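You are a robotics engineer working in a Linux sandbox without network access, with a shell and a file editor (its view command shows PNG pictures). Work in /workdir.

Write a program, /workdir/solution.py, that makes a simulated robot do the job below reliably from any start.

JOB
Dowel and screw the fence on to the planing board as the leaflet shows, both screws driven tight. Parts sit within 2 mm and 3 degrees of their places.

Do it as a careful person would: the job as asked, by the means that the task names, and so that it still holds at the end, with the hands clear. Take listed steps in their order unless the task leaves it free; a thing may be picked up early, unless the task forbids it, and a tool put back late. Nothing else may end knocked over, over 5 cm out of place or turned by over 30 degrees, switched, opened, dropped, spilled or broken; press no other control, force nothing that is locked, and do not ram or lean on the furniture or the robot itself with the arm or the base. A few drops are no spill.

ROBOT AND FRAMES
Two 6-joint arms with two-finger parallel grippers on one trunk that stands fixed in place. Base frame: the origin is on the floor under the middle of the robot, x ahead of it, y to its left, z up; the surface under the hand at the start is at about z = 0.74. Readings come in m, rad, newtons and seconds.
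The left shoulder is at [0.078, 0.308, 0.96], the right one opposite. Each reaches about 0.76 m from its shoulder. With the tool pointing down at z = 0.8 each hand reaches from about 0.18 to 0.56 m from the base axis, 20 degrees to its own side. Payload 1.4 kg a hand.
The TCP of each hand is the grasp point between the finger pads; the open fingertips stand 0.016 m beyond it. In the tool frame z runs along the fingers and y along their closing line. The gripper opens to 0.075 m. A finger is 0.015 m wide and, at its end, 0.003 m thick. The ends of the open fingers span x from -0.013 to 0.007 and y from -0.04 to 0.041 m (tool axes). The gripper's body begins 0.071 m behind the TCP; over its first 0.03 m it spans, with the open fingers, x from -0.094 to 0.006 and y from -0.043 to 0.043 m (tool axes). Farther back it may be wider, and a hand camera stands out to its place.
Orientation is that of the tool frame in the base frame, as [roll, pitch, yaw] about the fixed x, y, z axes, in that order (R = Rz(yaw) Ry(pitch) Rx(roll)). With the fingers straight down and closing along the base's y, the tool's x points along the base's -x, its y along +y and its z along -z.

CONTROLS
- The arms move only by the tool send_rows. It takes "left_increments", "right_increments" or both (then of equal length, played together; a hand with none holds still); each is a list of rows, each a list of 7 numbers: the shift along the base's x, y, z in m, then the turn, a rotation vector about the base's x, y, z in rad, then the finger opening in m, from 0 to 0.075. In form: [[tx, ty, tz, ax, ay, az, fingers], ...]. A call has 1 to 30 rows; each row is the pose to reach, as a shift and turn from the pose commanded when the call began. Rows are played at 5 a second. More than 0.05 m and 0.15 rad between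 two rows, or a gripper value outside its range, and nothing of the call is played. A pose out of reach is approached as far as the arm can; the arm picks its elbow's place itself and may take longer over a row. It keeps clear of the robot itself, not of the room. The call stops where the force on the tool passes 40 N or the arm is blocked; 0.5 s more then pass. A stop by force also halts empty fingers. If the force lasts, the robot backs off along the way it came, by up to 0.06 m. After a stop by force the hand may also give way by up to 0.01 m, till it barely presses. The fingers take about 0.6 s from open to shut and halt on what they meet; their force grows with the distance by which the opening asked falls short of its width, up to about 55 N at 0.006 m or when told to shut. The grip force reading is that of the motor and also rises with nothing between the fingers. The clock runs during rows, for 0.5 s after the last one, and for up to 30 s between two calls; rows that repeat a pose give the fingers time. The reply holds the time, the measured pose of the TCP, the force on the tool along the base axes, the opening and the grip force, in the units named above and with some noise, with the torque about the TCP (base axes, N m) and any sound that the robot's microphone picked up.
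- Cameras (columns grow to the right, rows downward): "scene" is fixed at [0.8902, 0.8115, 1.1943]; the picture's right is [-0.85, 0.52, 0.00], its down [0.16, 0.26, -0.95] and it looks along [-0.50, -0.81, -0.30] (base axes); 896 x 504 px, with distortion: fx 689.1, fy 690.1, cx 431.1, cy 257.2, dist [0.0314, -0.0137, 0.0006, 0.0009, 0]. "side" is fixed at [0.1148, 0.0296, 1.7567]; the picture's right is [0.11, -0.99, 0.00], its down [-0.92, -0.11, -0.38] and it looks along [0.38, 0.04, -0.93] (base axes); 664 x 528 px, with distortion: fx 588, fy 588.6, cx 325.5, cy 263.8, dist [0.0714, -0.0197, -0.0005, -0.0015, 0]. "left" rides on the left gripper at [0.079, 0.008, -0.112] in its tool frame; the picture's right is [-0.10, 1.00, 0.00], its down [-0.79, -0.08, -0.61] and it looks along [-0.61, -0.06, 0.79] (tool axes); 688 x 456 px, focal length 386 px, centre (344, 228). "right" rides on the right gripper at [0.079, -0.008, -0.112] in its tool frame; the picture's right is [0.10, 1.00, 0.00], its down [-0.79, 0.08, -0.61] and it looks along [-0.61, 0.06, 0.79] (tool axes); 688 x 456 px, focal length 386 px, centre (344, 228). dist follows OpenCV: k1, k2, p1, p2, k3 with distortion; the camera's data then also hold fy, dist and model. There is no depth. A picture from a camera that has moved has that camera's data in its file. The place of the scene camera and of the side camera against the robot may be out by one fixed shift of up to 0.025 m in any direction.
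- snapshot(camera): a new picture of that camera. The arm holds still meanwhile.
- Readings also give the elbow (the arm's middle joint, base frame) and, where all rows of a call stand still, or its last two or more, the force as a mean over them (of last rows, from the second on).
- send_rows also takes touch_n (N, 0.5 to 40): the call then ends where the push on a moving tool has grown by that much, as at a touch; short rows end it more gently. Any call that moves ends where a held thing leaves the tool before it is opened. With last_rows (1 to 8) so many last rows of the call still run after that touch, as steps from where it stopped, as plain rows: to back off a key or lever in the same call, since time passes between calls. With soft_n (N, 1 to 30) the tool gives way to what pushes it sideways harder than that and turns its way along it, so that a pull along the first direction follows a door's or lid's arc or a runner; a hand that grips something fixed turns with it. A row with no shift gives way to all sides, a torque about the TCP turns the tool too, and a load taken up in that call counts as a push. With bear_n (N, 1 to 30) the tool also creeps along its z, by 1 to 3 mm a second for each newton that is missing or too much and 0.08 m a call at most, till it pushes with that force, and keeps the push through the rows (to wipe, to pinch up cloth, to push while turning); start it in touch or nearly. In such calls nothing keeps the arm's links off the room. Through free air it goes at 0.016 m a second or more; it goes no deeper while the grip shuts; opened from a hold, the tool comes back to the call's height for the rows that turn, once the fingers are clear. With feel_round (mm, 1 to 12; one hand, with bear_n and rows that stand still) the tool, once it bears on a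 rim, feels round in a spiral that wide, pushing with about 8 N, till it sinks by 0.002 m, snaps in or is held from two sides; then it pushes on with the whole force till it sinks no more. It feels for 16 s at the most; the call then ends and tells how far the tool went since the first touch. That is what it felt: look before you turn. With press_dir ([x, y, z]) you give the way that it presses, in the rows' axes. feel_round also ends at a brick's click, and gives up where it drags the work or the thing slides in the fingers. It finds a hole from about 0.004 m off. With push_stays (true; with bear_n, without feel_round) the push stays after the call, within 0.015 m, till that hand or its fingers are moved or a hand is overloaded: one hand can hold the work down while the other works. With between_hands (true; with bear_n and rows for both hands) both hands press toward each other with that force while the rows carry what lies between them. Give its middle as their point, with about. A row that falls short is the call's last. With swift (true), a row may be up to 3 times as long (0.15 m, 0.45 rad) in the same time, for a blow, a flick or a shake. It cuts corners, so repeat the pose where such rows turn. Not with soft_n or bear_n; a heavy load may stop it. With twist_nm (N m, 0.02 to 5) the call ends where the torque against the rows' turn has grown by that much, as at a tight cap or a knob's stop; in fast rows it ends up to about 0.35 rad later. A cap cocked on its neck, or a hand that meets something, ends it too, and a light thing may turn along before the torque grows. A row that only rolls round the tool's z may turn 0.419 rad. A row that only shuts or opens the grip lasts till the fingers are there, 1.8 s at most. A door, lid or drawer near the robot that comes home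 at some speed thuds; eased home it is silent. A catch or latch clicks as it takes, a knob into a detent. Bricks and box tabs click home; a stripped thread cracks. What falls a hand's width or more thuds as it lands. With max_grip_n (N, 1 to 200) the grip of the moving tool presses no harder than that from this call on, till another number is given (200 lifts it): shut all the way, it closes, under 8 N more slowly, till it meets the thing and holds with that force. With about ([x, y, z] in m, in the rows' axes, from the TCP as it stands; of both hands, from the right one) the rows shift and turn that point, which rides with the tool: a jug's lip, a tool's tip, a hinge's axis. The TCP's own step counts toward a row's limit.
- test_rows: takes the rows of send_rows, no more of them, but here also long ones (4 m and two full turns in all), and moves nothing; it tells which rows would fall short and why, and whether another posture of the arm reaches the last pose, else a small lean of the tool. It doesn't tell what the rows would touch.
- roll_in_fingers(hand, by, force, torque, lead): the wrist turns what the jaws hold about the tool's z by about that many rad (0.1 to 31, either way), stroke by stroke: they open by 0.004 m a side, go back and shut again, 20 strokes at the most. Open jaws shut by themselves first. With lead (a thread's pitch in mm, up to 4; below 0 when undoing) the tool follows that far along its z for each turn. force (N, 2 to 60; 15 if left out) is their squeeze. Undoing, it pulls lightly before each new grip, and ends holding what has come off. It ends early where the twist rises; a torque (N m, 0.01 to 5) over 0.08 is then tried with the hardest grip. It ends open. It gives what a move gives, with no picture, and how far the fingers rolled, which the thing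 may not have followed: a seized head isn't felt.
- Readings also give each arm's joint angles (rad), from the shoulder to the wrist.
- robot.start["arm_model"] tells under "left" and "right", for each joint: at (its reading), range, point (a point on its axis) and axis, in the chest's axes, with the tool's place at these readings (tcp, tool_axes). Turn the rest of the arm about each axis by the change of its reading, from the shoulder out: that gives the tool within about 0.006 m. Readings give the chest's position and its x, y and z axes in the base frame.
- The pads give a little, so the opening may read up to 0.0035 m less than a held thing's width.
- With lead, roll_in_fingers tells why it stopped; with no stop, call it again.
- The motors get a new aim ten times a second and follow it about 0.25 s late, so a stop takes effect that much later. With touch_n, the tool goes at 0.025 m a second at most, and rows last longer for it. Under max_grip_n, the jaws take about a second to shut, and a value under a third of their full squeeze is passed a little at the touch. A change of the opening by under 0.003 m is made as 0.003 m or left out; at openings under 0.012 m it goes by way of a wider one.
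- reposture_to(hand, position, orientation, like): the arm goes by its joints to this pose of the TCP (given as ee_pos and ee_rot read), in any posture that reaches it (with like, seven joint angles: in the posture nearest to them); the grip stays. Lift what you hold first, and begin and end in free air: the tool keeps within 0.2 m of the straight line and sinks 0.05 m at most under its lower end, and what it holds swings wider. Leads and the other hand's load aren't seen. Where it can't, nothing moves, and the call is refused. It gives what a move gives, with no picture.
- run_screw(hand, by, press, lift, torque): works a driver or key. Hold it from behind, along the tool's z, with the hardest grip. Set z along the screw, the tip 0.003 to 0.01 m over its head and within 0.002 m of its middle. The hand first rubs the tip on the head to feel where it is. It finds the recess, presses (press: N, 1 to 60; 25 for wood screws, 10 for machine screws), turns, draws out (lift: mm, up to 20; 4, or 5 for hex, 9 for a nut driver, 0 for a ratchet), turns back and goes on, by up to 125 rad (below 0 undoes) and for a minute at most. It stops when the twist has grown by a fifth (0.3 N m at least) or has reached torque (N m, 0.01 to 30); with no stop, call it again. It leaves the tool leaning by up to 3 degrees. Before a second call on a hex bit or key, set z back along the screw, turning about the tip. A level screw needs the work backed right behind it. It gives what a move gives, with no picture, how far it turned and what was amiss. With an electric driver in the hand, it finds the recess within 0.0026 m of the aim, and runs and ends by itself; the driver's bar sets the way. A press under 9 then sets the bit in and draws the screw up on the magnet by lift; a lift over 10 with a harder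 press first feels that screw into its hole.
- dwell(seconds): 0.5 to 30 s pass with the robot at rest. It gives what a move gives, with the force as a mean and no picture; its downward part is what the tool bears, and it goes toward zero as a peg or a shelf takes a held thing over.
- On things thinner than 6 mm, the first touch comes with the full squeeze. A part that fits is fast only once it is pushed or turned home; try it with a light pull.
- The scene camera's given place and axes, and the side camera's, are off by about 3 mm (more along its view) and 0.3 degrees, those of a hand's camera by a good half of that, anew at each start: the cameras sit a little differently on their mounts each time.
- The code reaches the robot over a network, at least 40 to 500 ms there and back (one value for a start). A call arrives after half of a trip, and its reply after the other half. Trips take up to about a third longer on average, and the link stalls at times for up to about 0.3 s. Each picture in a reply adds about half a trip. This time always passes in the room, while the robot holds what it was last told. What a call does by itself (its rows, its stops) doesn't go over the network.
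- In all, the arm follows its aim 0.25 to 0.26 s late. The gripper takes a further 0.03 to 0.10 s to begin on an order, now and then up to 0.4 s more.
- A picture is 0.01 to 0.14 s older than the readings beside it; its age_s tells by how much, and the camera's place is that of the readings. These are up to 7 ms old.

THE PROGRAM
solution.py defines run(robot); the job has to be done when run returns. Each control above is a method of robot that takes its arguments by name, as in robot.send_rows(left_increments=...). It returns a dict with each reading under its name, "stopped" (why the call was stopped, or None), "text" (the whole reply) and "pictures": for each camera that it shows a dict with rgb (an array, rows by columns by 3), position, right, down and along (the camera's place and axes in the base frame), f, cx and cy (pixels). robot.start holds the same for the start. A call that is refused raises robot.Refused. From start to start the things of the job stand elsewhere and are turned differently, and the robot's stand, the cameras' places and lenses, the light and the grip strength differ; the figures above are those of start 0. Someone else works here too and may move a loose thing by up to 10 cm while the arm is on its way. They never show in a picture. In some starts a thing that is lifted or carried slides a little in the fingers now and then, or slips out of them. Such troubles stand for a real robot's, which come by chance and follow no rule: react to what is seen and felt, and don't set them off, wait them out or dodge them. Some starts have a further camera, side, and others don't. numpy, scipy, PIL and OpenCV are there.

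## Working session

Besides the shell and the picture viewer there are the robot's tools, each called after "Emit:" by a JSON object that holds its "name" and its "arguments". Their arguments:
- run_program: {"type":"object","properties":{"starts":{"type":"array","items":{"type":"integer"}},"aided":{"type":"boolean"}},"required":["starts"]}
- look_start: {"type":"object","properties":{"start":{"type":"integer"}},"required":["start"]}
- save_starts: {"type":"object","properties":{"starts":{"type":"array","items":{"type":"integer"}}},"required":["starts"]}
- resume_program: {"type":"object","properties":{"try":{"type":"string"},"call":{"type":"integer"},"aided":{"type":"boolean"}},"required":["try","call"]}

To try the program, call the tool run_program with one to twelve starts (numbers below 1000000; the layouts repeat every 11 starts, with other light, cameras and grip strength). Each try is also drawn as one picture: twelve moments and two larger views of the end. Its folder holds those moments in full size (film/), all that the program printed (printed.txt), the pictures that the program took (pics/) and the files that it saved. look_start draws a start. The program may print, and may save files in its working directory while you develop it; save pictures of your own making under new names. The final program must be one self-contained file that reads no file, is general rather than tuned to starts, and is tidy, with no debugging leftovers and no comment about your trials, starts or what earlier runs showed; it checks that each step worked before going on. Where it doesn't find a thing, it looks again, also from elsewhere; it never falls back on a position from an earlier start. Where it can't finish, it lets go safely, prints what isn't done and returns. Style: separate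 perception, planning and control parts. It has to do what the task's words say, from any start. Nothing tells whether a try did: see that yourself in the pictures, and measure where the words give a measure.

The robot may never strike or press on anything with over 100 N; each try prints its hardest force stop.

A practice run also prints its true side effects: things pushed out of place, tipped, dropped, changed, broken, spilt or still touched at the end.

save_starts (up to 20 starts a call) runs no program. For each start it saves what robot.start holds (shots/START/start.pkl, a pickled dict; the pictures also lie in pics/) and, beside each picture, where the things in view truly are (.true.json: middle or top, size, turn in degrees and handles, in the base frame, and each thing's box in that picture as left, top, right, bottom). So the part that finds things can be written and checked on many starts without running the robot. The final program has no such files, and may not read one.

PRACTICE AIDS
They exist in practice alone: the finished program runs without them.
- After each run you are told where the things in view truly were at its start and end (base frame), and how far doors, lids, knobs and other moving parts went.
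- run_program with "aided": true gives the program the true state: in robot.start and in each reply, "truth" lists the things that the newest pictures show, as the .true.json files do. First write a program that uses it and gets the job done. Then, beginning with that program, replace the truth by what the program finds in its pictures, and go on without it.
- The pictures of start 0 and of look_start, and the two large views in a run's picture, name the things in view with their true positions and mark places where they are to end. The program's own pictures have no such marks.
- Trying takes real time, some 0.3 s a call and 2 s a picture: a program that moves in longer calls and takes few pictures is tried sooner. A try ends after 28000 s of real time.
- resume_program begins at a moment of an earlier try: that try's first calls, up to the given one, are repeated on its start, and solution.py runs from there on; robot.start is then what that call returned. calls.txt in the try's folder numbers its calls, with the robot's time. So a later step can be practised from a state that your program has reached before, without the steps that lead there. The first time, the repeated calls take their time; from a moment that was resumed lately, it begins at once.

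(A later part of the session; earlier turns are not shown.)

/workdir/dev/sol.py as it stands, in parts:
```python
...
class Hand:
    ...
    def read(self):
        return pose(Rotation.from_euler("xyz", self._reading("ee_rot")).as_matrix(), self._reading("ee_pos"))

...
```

View /workdir/runs/080_start309/film.png

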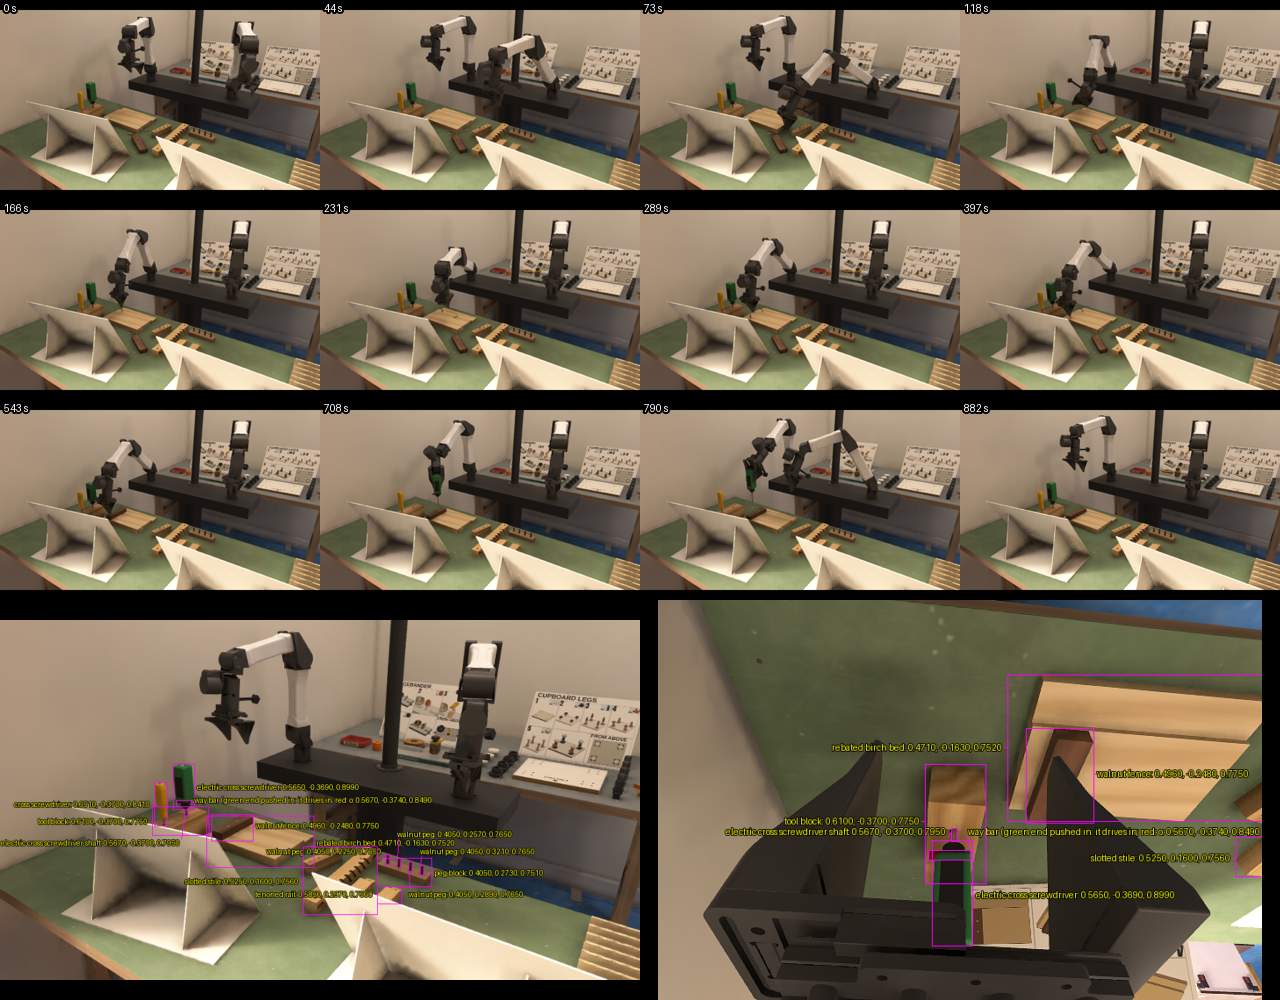

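View /workdir/runs/080_start301/film.png

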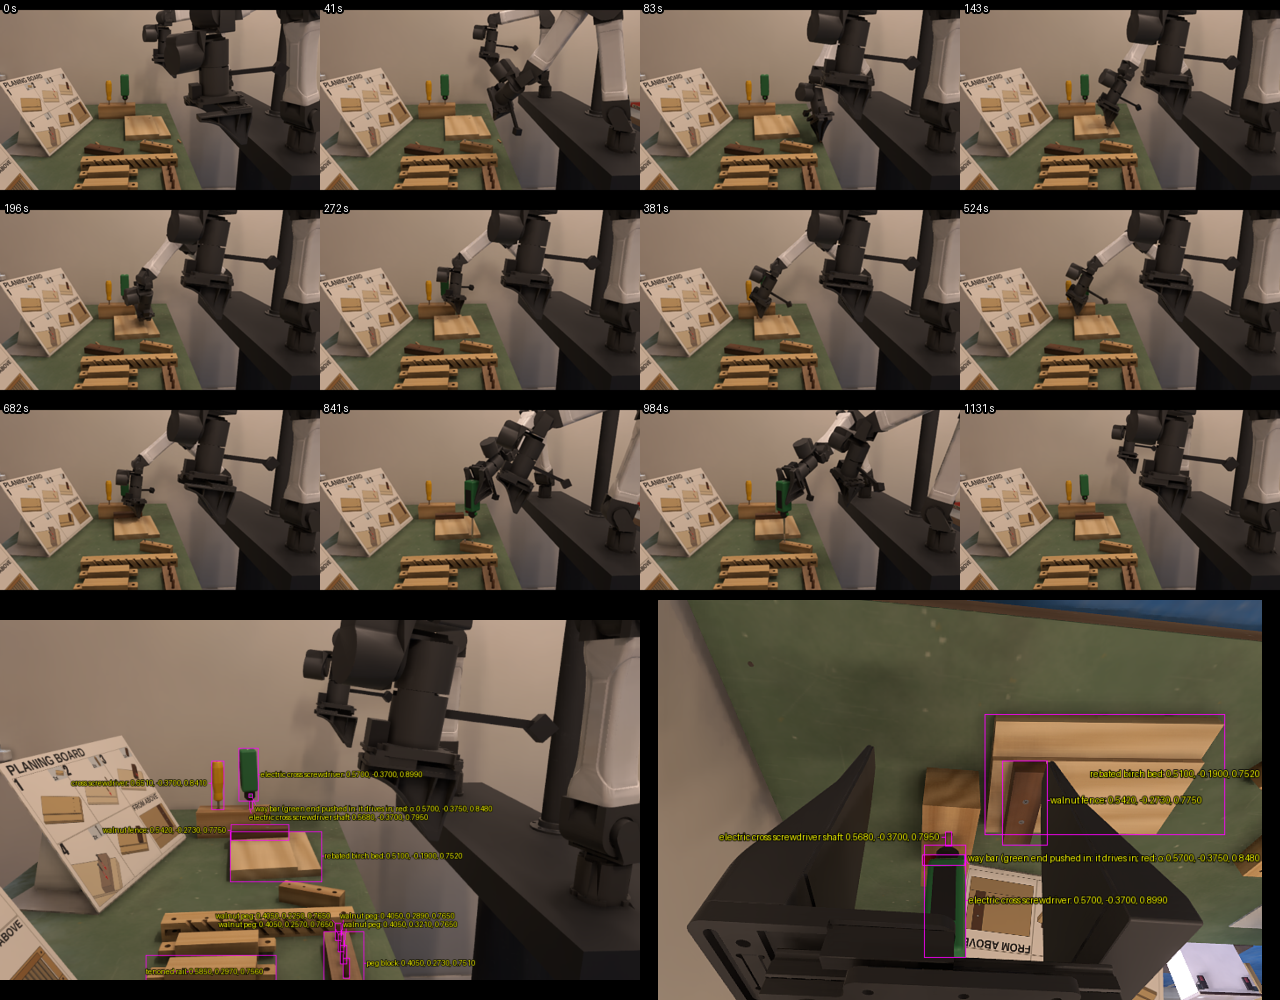

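```bash
cd /workdir && for s in 300 301 302 303 304 305 306 307 308 309 310; do echo "== $s"; cat runs/080_start$s/printed.txt | cut -c1-250 | head -12; done; ls runs/080_start309/film runs/080_start309/pics | head -120
```

```text
== 300
Trouble: the right arm's move was cut short (stopped in row 5 (right hand): the arm was blocked; the commanded pose is now the measured one).
The fence is dowelled and screwed on.
== 301
Trouble: the dowel lies badly.
The fence is dowelled and screwed on.
== 302
The fence is dowelled and screwed on.
== 303
The fence is dowelled and screwed on.
== 304
Trouble: the left arm's move was cut short (stopped in row 2 (left hand): the held thing left the tool; the commanded pose is now the measured one).
The fence is dowelled and screwed on.
== 305
The fence is dowelled and screwed on.
== 306
The fence is dowelled and screwed on.
== 307
The fence is dowelled and screwed on.
== 308
The fence is dowelled and screwed on.
== 309
The fence is dowelled and screwed on.
== 310
The fence is dowelled and screwed on.
runs/080_start309/film:
00_0s.png
01_44s.png
02_73s.png
03_118s.png
04_166s.png
05_231s.png
06_289s.png
07_397s.png
08_543s.png
09_708s.png
10_790s.png
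11_882s.png

runs/080_start309/pics:
000_left.json
000_left.png
000_right.json
000_right.png
000_scene.json
000_scene.png
000_side.json
000_side.png
002_left.json
002_left.png
004_right.json
004_right.png
008_right.json
008_right.png
011_right.json
011_right.png
013_right.json
013_right.png
016_right.json
016_right.png
018_right.json
018_right.png
021_right.json
021_right.png
025_left.json
025_left.png
027_left.json
027_left.png
030_left.json
030_left.png
032_left.json
032_left.png
035_left.json
035_left.png
037_left.json
037_left.png
040_left.json
040_left.png
064_right.json
064_right.png
077_right.json
077_right.png
080_right.json
080_right.png
113_right.json
113_right.png
124_right.json
124_right.png
138_right.json
138_right.png
148_right.json
148_right.png
160_right.json
160_right.png
181_right.json
181_right.png
193_right.json
193_right.png
197_right.json
197_right.png
228_right.json
228_right.png
240_right.json
240_right.png
257_right.json
257_right.png
271_right.json
271_right.png
281_right.json
281_right.png
292_right.json
292_right.png
301_right.json
301_right.png
317_right.json
317_right.png
333_right.json
333_right.png
356_right.json
356_right.png
359_right.json
359_right.png
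367_right.json
367_right.png
466_right.json
466_right.png
469_right.json
469_right.png
472_right.json
472_right.png
480_right.json
480_right.png
482_right.json
482_right.png
484_right.json
484_right.png
486_left.json
486_left.png
488_left.json
488_left.png
494_right.json
494_right.png
506_right.json
506_right.png
507_left.json
```

```bash
cd /workdir && cat > /tmp/sheet.py <<'E'
import sys,glob,os,cv2,numpy as np
def sheet(files,out,cols=4,w=400):
    ims=[]
    for f in files:
        im=cv2.imread(f); h=int(im.shape[0]*w/im.shape[1]); im=cv2.resize(im,(w,h),interpolation=cv2.INTER_AREA)
        c=np.zeros((270,w,3),np.uint8); c[:min(h,270)]=im[:270]
        cv2.putText(c,os.path.basename(f),(4,16),0,0.5,(0,255,255),1); ims.append(c)
    while len(ims)%cols: ims.append(np.zeros_like(ims[0]))
    cv2.imwrite(out,np.vstack([np.hstack(ims[i:i+cols]) for i in range(0,len(ims),cols)]))
r='runs/080_start309/pics/'
fs=sorted(glob.glob(r+'*.png')); print([os.path.basename(f)[:-4] for f in fs])
sel=[f for f in fs if 190<=int(os.path.basename(f).split('_')[0])<=372][-11:]+fs[-5:]
sheet(sel,'/tmp/s309.png')
for s in (301,304):
    print(s,[os.path.basename(f)[:-4] for f in sorted(glob.glob(f'runs/080_start{s}/pics/*.png'))])
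E
python3 /tmp/sheet.py; grep -n -i "left the tool\|thud" runs/080_start304/calls.txt | cut -c1-220 | head; sed -n 20,60p runs/080_start304/calls.txt | cut -c1-140
```

```text
['000_left', '000_right', '000_scene', '000_side', '002_left', '004_right', '008_right', '011_right', '013_right', '016_right', '018_right', '021_right', '025_left', '027_left', '030_left', '032_left', '035_left', '037_left', '040_left', '064_right', '077_right', '080_right', '113_right', '124_right', '138_right', '148_right', '160_right', '181_right', '193_right', '197_right', '228_right', '240_right', '257_right', '271_right', '281_right', '292_right', '301_right', '317_right', '333_right', '356_right', '359_right', '367_right', '466_right', '469_right', '472_right', '480_right', '482_right', '484_right', '486_left', '488_left', '494_right', '506_right', '507_left', '509_right', '511_left', '513_left', '520_right', '533_right', '534_left', '535_right', '538_right', '540_right', '542_left', '545_left', '547_right', '592_right', '595_right', '597_right', '599_right', '602_left', '604_left', '607_right', '619_right', '620_left', '621_right', '624_right', '626_right', '628_right', '630_left', '633_left', '636_right', '679_right', '682_right', '684_right', '686_right', '690_right']
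301 ['000_left', '000_right', '000_scene', '000_side', '002_left', '004_right', '008_right', '011_right', '013_right', '016_right', '019_right', '021_right', '025_left', '028_left', '031_left', '033_left', '036_left', '038_left', '042_right', '069_right', '071_right', '075_left', '078_left', '082_right', '084_right', '087_right', '089_right', '114_right', '126_right', '129_right', '161_right', '172_right', '183_right', '200_right', '211_left', '236_right', '248_right', '251_right', '279_right', '294_right', '302_right', '312_right', '322_right', '338_right', '348_right', '360_right', '375_right', '392_right', '409_right', '424_right', '434_right', '443_right', '451_right', '461_left', '483_right', '485_right', '496_right', '603_right', '605_right', '608_right', '614_right', '616_right', '618_right', '620_left', '622_left', '629_right', '641_right', '642_left', '643_right', '646_right', '650_right', '652_left', '654_left', '660_right', '669_right', '710_right', '713_right', '715_right', '718_right', '720_left', '722_left', '727_right', '740_right', '741_left', '742_right', '745_right', '747_right', '749_left', '751_left', '759_right', '767_right', '775_right', '818_right', '821_right', '823_right', '825_right', '831_right']
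304 ['000_left', '000_right', '000_scene', '000_side', '002_left', '004_right', '008_right', '011_right', '013_right', '016_right', '019_right', '022_right', '026_left', '028_left', '031_left', '034_left', '036_left', '039_left', '042_left', '065_right', '081_right', '084_right', '115_right', '128_right', '141_right', '154_right', '175_right', '188_right', '191_right', '222_right', '232_right', '244_right', '255_right', '266_right', '281_right', '293_right', '301_right', '313_right', '322_right', '335_left', '349_left', '351_left', '355_right', '357_right', '360_left', '384_right', '386_right', '395_right', '500_right', '502_right', '505_right', '514_right', '516_right', '518_right', '520_left', '523_left', '525_right', '537_right', '538_left', '539_right', '542_right', '544_right', '546_left', '548_left', '551_right', '595_right', '598_right', '600_right', '602_right', '604_left', '606_left', '610_right', '623_right', '624_left', '625_right', '628_right', '630_right', '632_left', '635_left', '645_right', '690_right', '693_right', '695_right', '697_right', '702_right']
20 42.1 s snapshot
21 46.9 s send_rows
22 47.1 s snapshot
23 50.9 s send_rows
24 51.2 s snapshot
25 56.0 s send_rows
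26 56.1 s snapshot
27 59.6 s send_rows
28 59.8 s snapshot
29 63.4 s send_rows
30 63.6 s snapshot
31 71.4 s send_rows
32 71.6 s snapshot
33 73.3 s send_rows
34 74.5 s send_rows
35 76.2 s send_rows
36 77.1 s send_rows
37 80.6 s send_rows
38 81.7 s send_rows
39 83.3 s send_rows
40 86.7 s send_rows
41 88.3 s send_rows
42 90.0 s send_rows
43 90.9 s send_rows
44 92.2 s send_rows
45 93.9 s send_rows
46 95.0 s send_rows
47 96.7 s send_rows
48 101.5 s send_rows
49 106.1 s send_rows
50 106.3 s snapshot
51 110.6 s send_rows
52 112.1 s send_rows
53 113.2 s send_rows
54 114.3 s send_rows
55 115.3 s send_rows
56 116.3 s send_rows
57 118.0 s send_rows
58 119.1 s send_rows
59 120.8 s send_rows
60 121.9 s send_rows
```

View /tmp/s309.png

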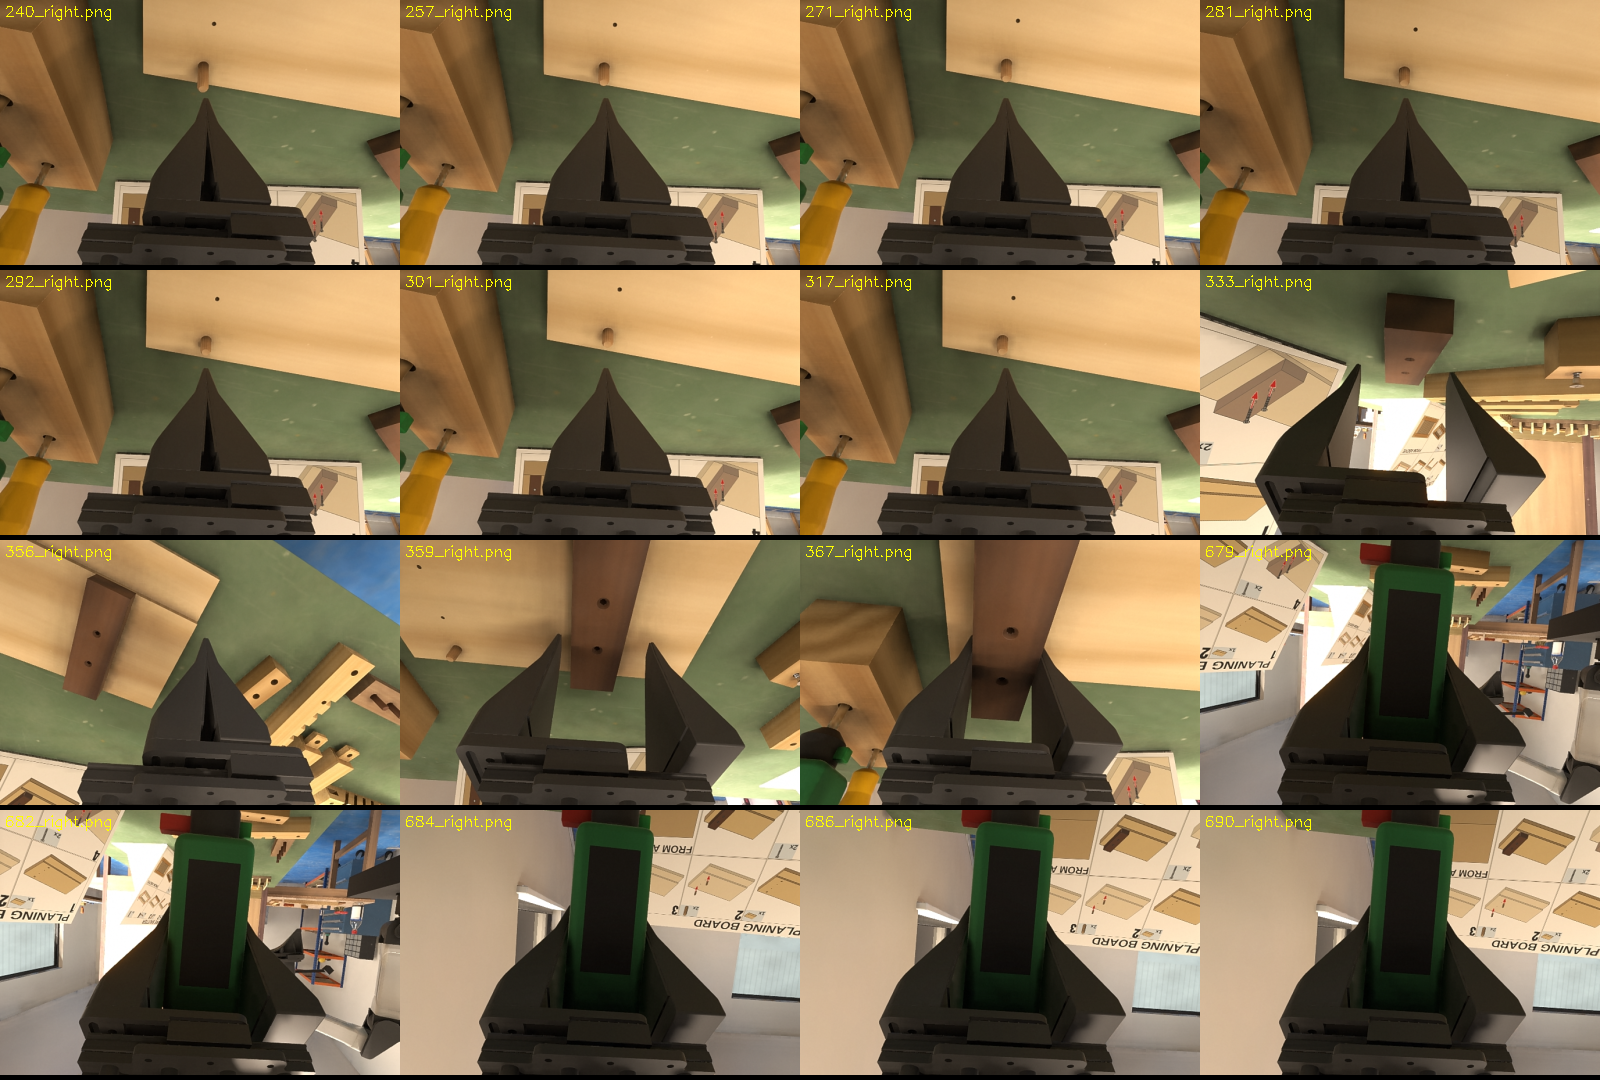

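```bash
cd /workdir && cat > /tmp/sheet2.py <<'E'
exec(open('/tmp/sheet.py').read().split("r='runs")[0])
def P(s,ns): return [f'runs/080_start{s}/pics/{n}.png' for n in ns]
sheet(P(309,['113_right','148_right','160_right','356_right'])+P(304,['335_left','349_left','351_left','355_right','357_right','360_left','384_right','386_right'])+P(301,['042_right','069_right','071_right','082_right']),'/tmp/s2.png')
E
python3 /tmp/sheet2.py; sed -n 330,365p runs/080_start304/calls.txt | tr '\n' ';'
```

```text
330 522.9 s send_rows;331 524.1 s send_rows;332 526.3 s send_rows;333 527.2 s send_rows;334 528.5 s send_rows;335 530.2 s send_rows;336 531.3 s send_rows;337 533.0 s send_rows;338 537.8 s send_rows;339 542.5 s send_rows;340 542.7 s snapshot;341 545.1 s send_rows;342 545.3 s snapshot;343 547.0 s send_rows;344 548.3 s send_rows;345 549.5 s send_rows;346 550.4 s send_rows;347 552.1 s send_rows;348 553.8 s send_rows;349 556.2 s send_rows;350 557.3 s send_rows;351 557.5 s snapshot;352 558.8 s send_rows;353 560.8 s send_rows;354 561.9 s send_rows;355 563.2 s send_rows;356 564.7 s send_rows;357 565.8 s send_rows;358 567.1 s send_rows;359 568.1 s send_rows;360 569.2 s send_rows;361 570.1 s send_rows;362 571.2 s send_rows;363 572.1 s send_rows;364 573.2 s send_rows;365 574.1 s send_rows;
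```

View /tmp/s2.png

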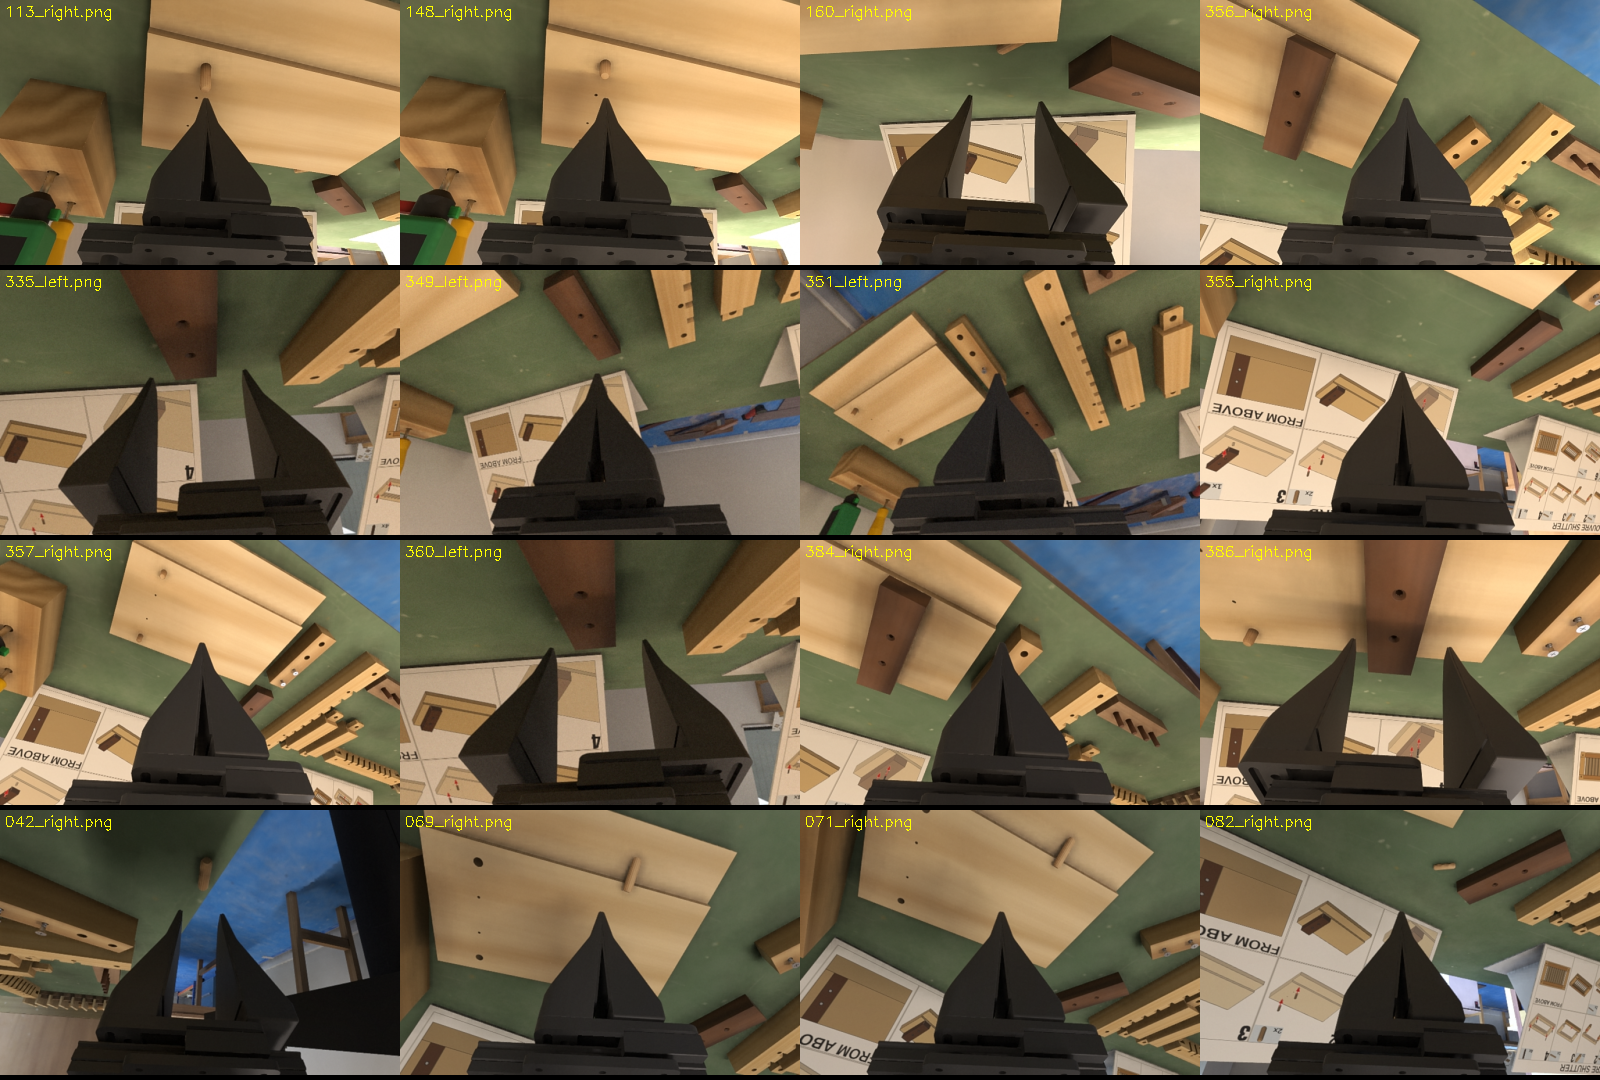

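View /workdir/runs/080_start304/film.png

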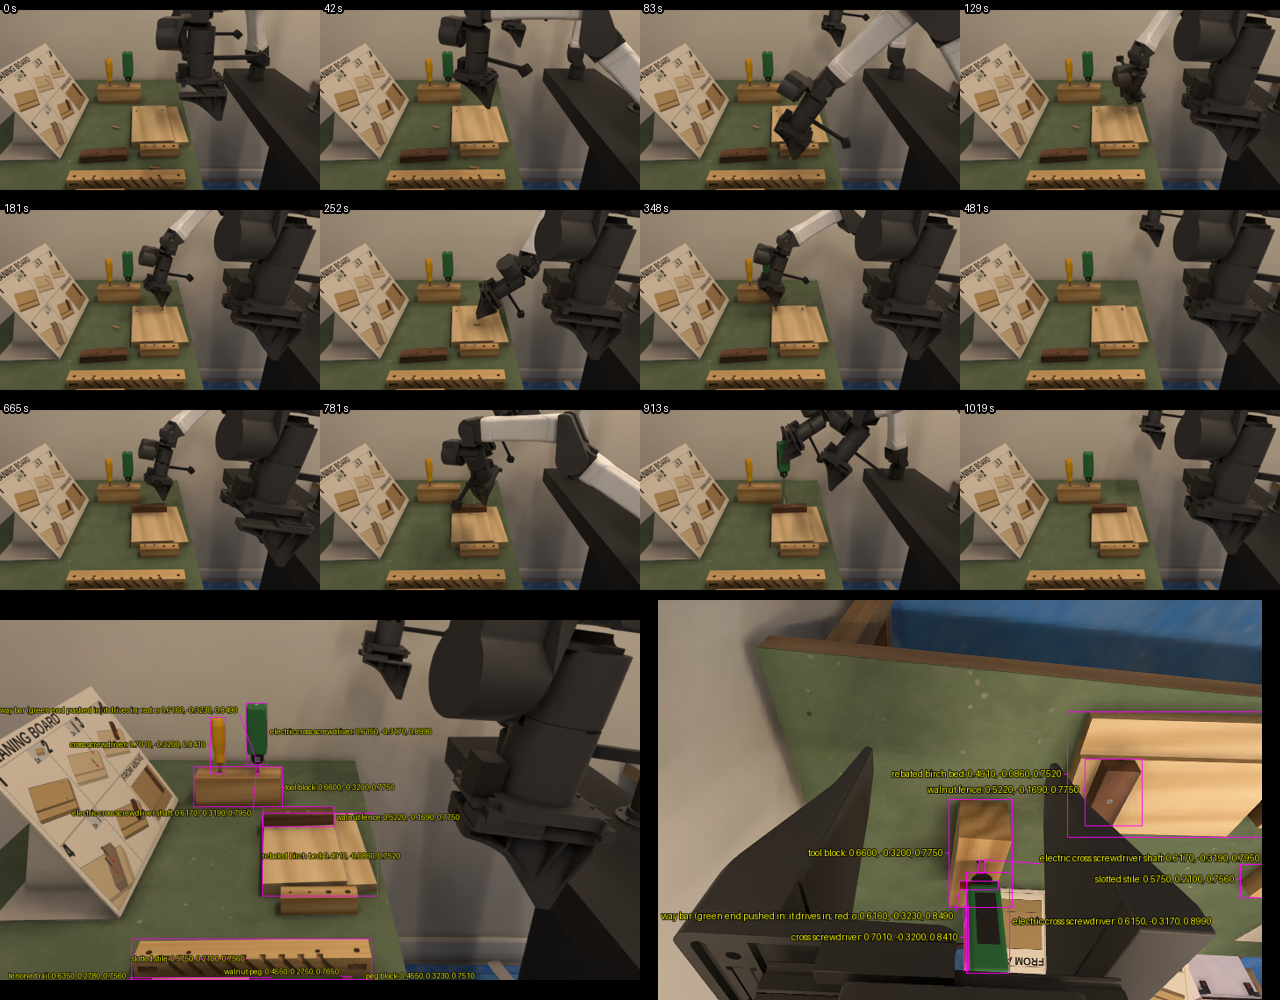

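```bash
cd /workdir && cat > /tmp/sheet3.py <<'E'
exec(open('/tmp/sheet.py').read().split("r='runs")[0])
fs=sorted(glob.glob('runs/080_start301/film/*.png'))[:6]
ims=[]
for f in fs:
    im=cv2.imread(f); h,w=im.shape[:2]
    c=im[int(h*.5):int(h*.88),int(w*.25):int(w*.68)]; c=cv2.resize(c,(520,260),interpolation=cv2.INTER_CUBIC)
    cv2.putText(c,os.path.basename(f),(4,16),0,0.5,(0,255,255),1); ims.append(c)
a=np.vstack([np.hstack(ims[:3]),np.hstack(ims[3:])])
sheet([f'runs/080_start301/pics/{n}.png' for n in ['075_left','078_left','084_right','087_right','089_right','114_right','126_right','129_right']],'/tmp/b.png',w=390)
b=cv2.imread('/tmp/b.png')
cv2.imwrite('/tmp/s3.png',np.vstack([a,b]))
E
python3 /tmp/sheet3.py; grep -n snapshot runs/080_start301/calls.txt | sed -n 14,34p | tr '\n' ';'
```

```text
30:30 57.2 s snapshot;33:33 69.9 s snapshot;54:54 103.7 s snapshot;56:56 106.7 s snapshot;59:59 114.4 s snapshot;61:61 117.1 s snapshot;64:64 126.1 s snapshot;66:66 130.5 s snapshot;68:68 134.5 s snapshot;70:70 137.9 s snapshot;91:91 167.5 s snapshot;101:101 186.3 s snapshot;104:104 189.7 s snapshot;133:133 227.3 s snapshot;143:143 238.4 s snapshot;153:153 249.2 s snapshot;169:169 265.4 s snapshot;179:179 283.9 s snapshot;201:201 324.1 s snapshot;212:212 343.9 s snapshot;215:215 350.6 s snapshot;
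```

View /tmp/s3.png

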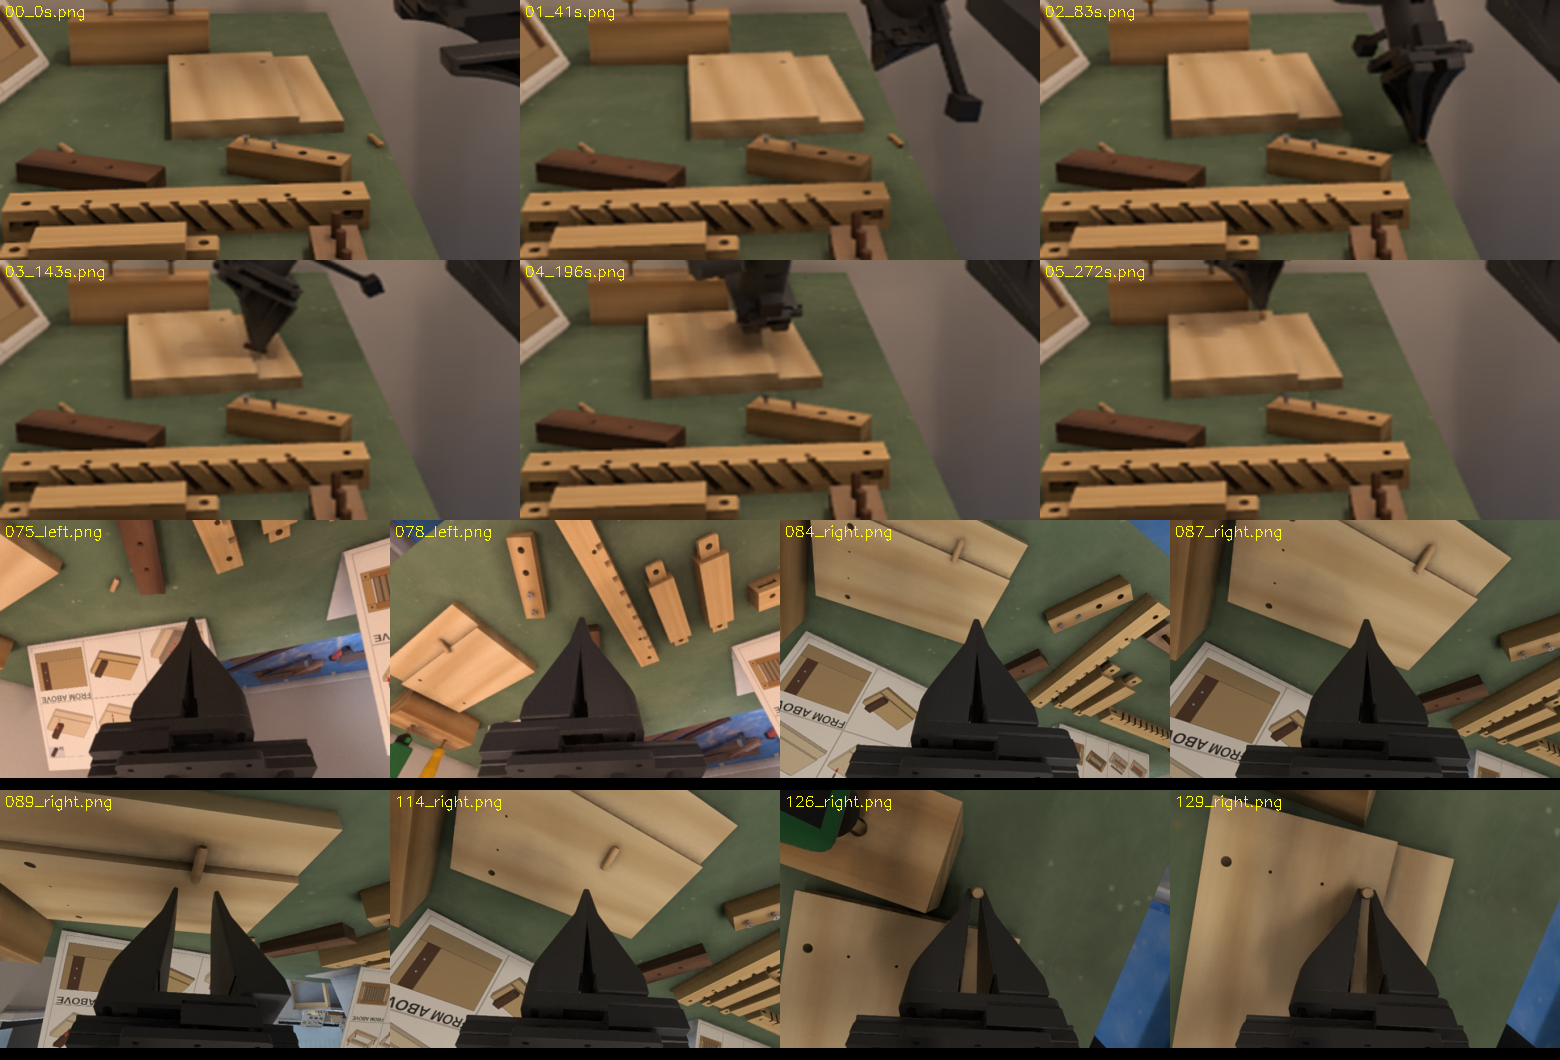

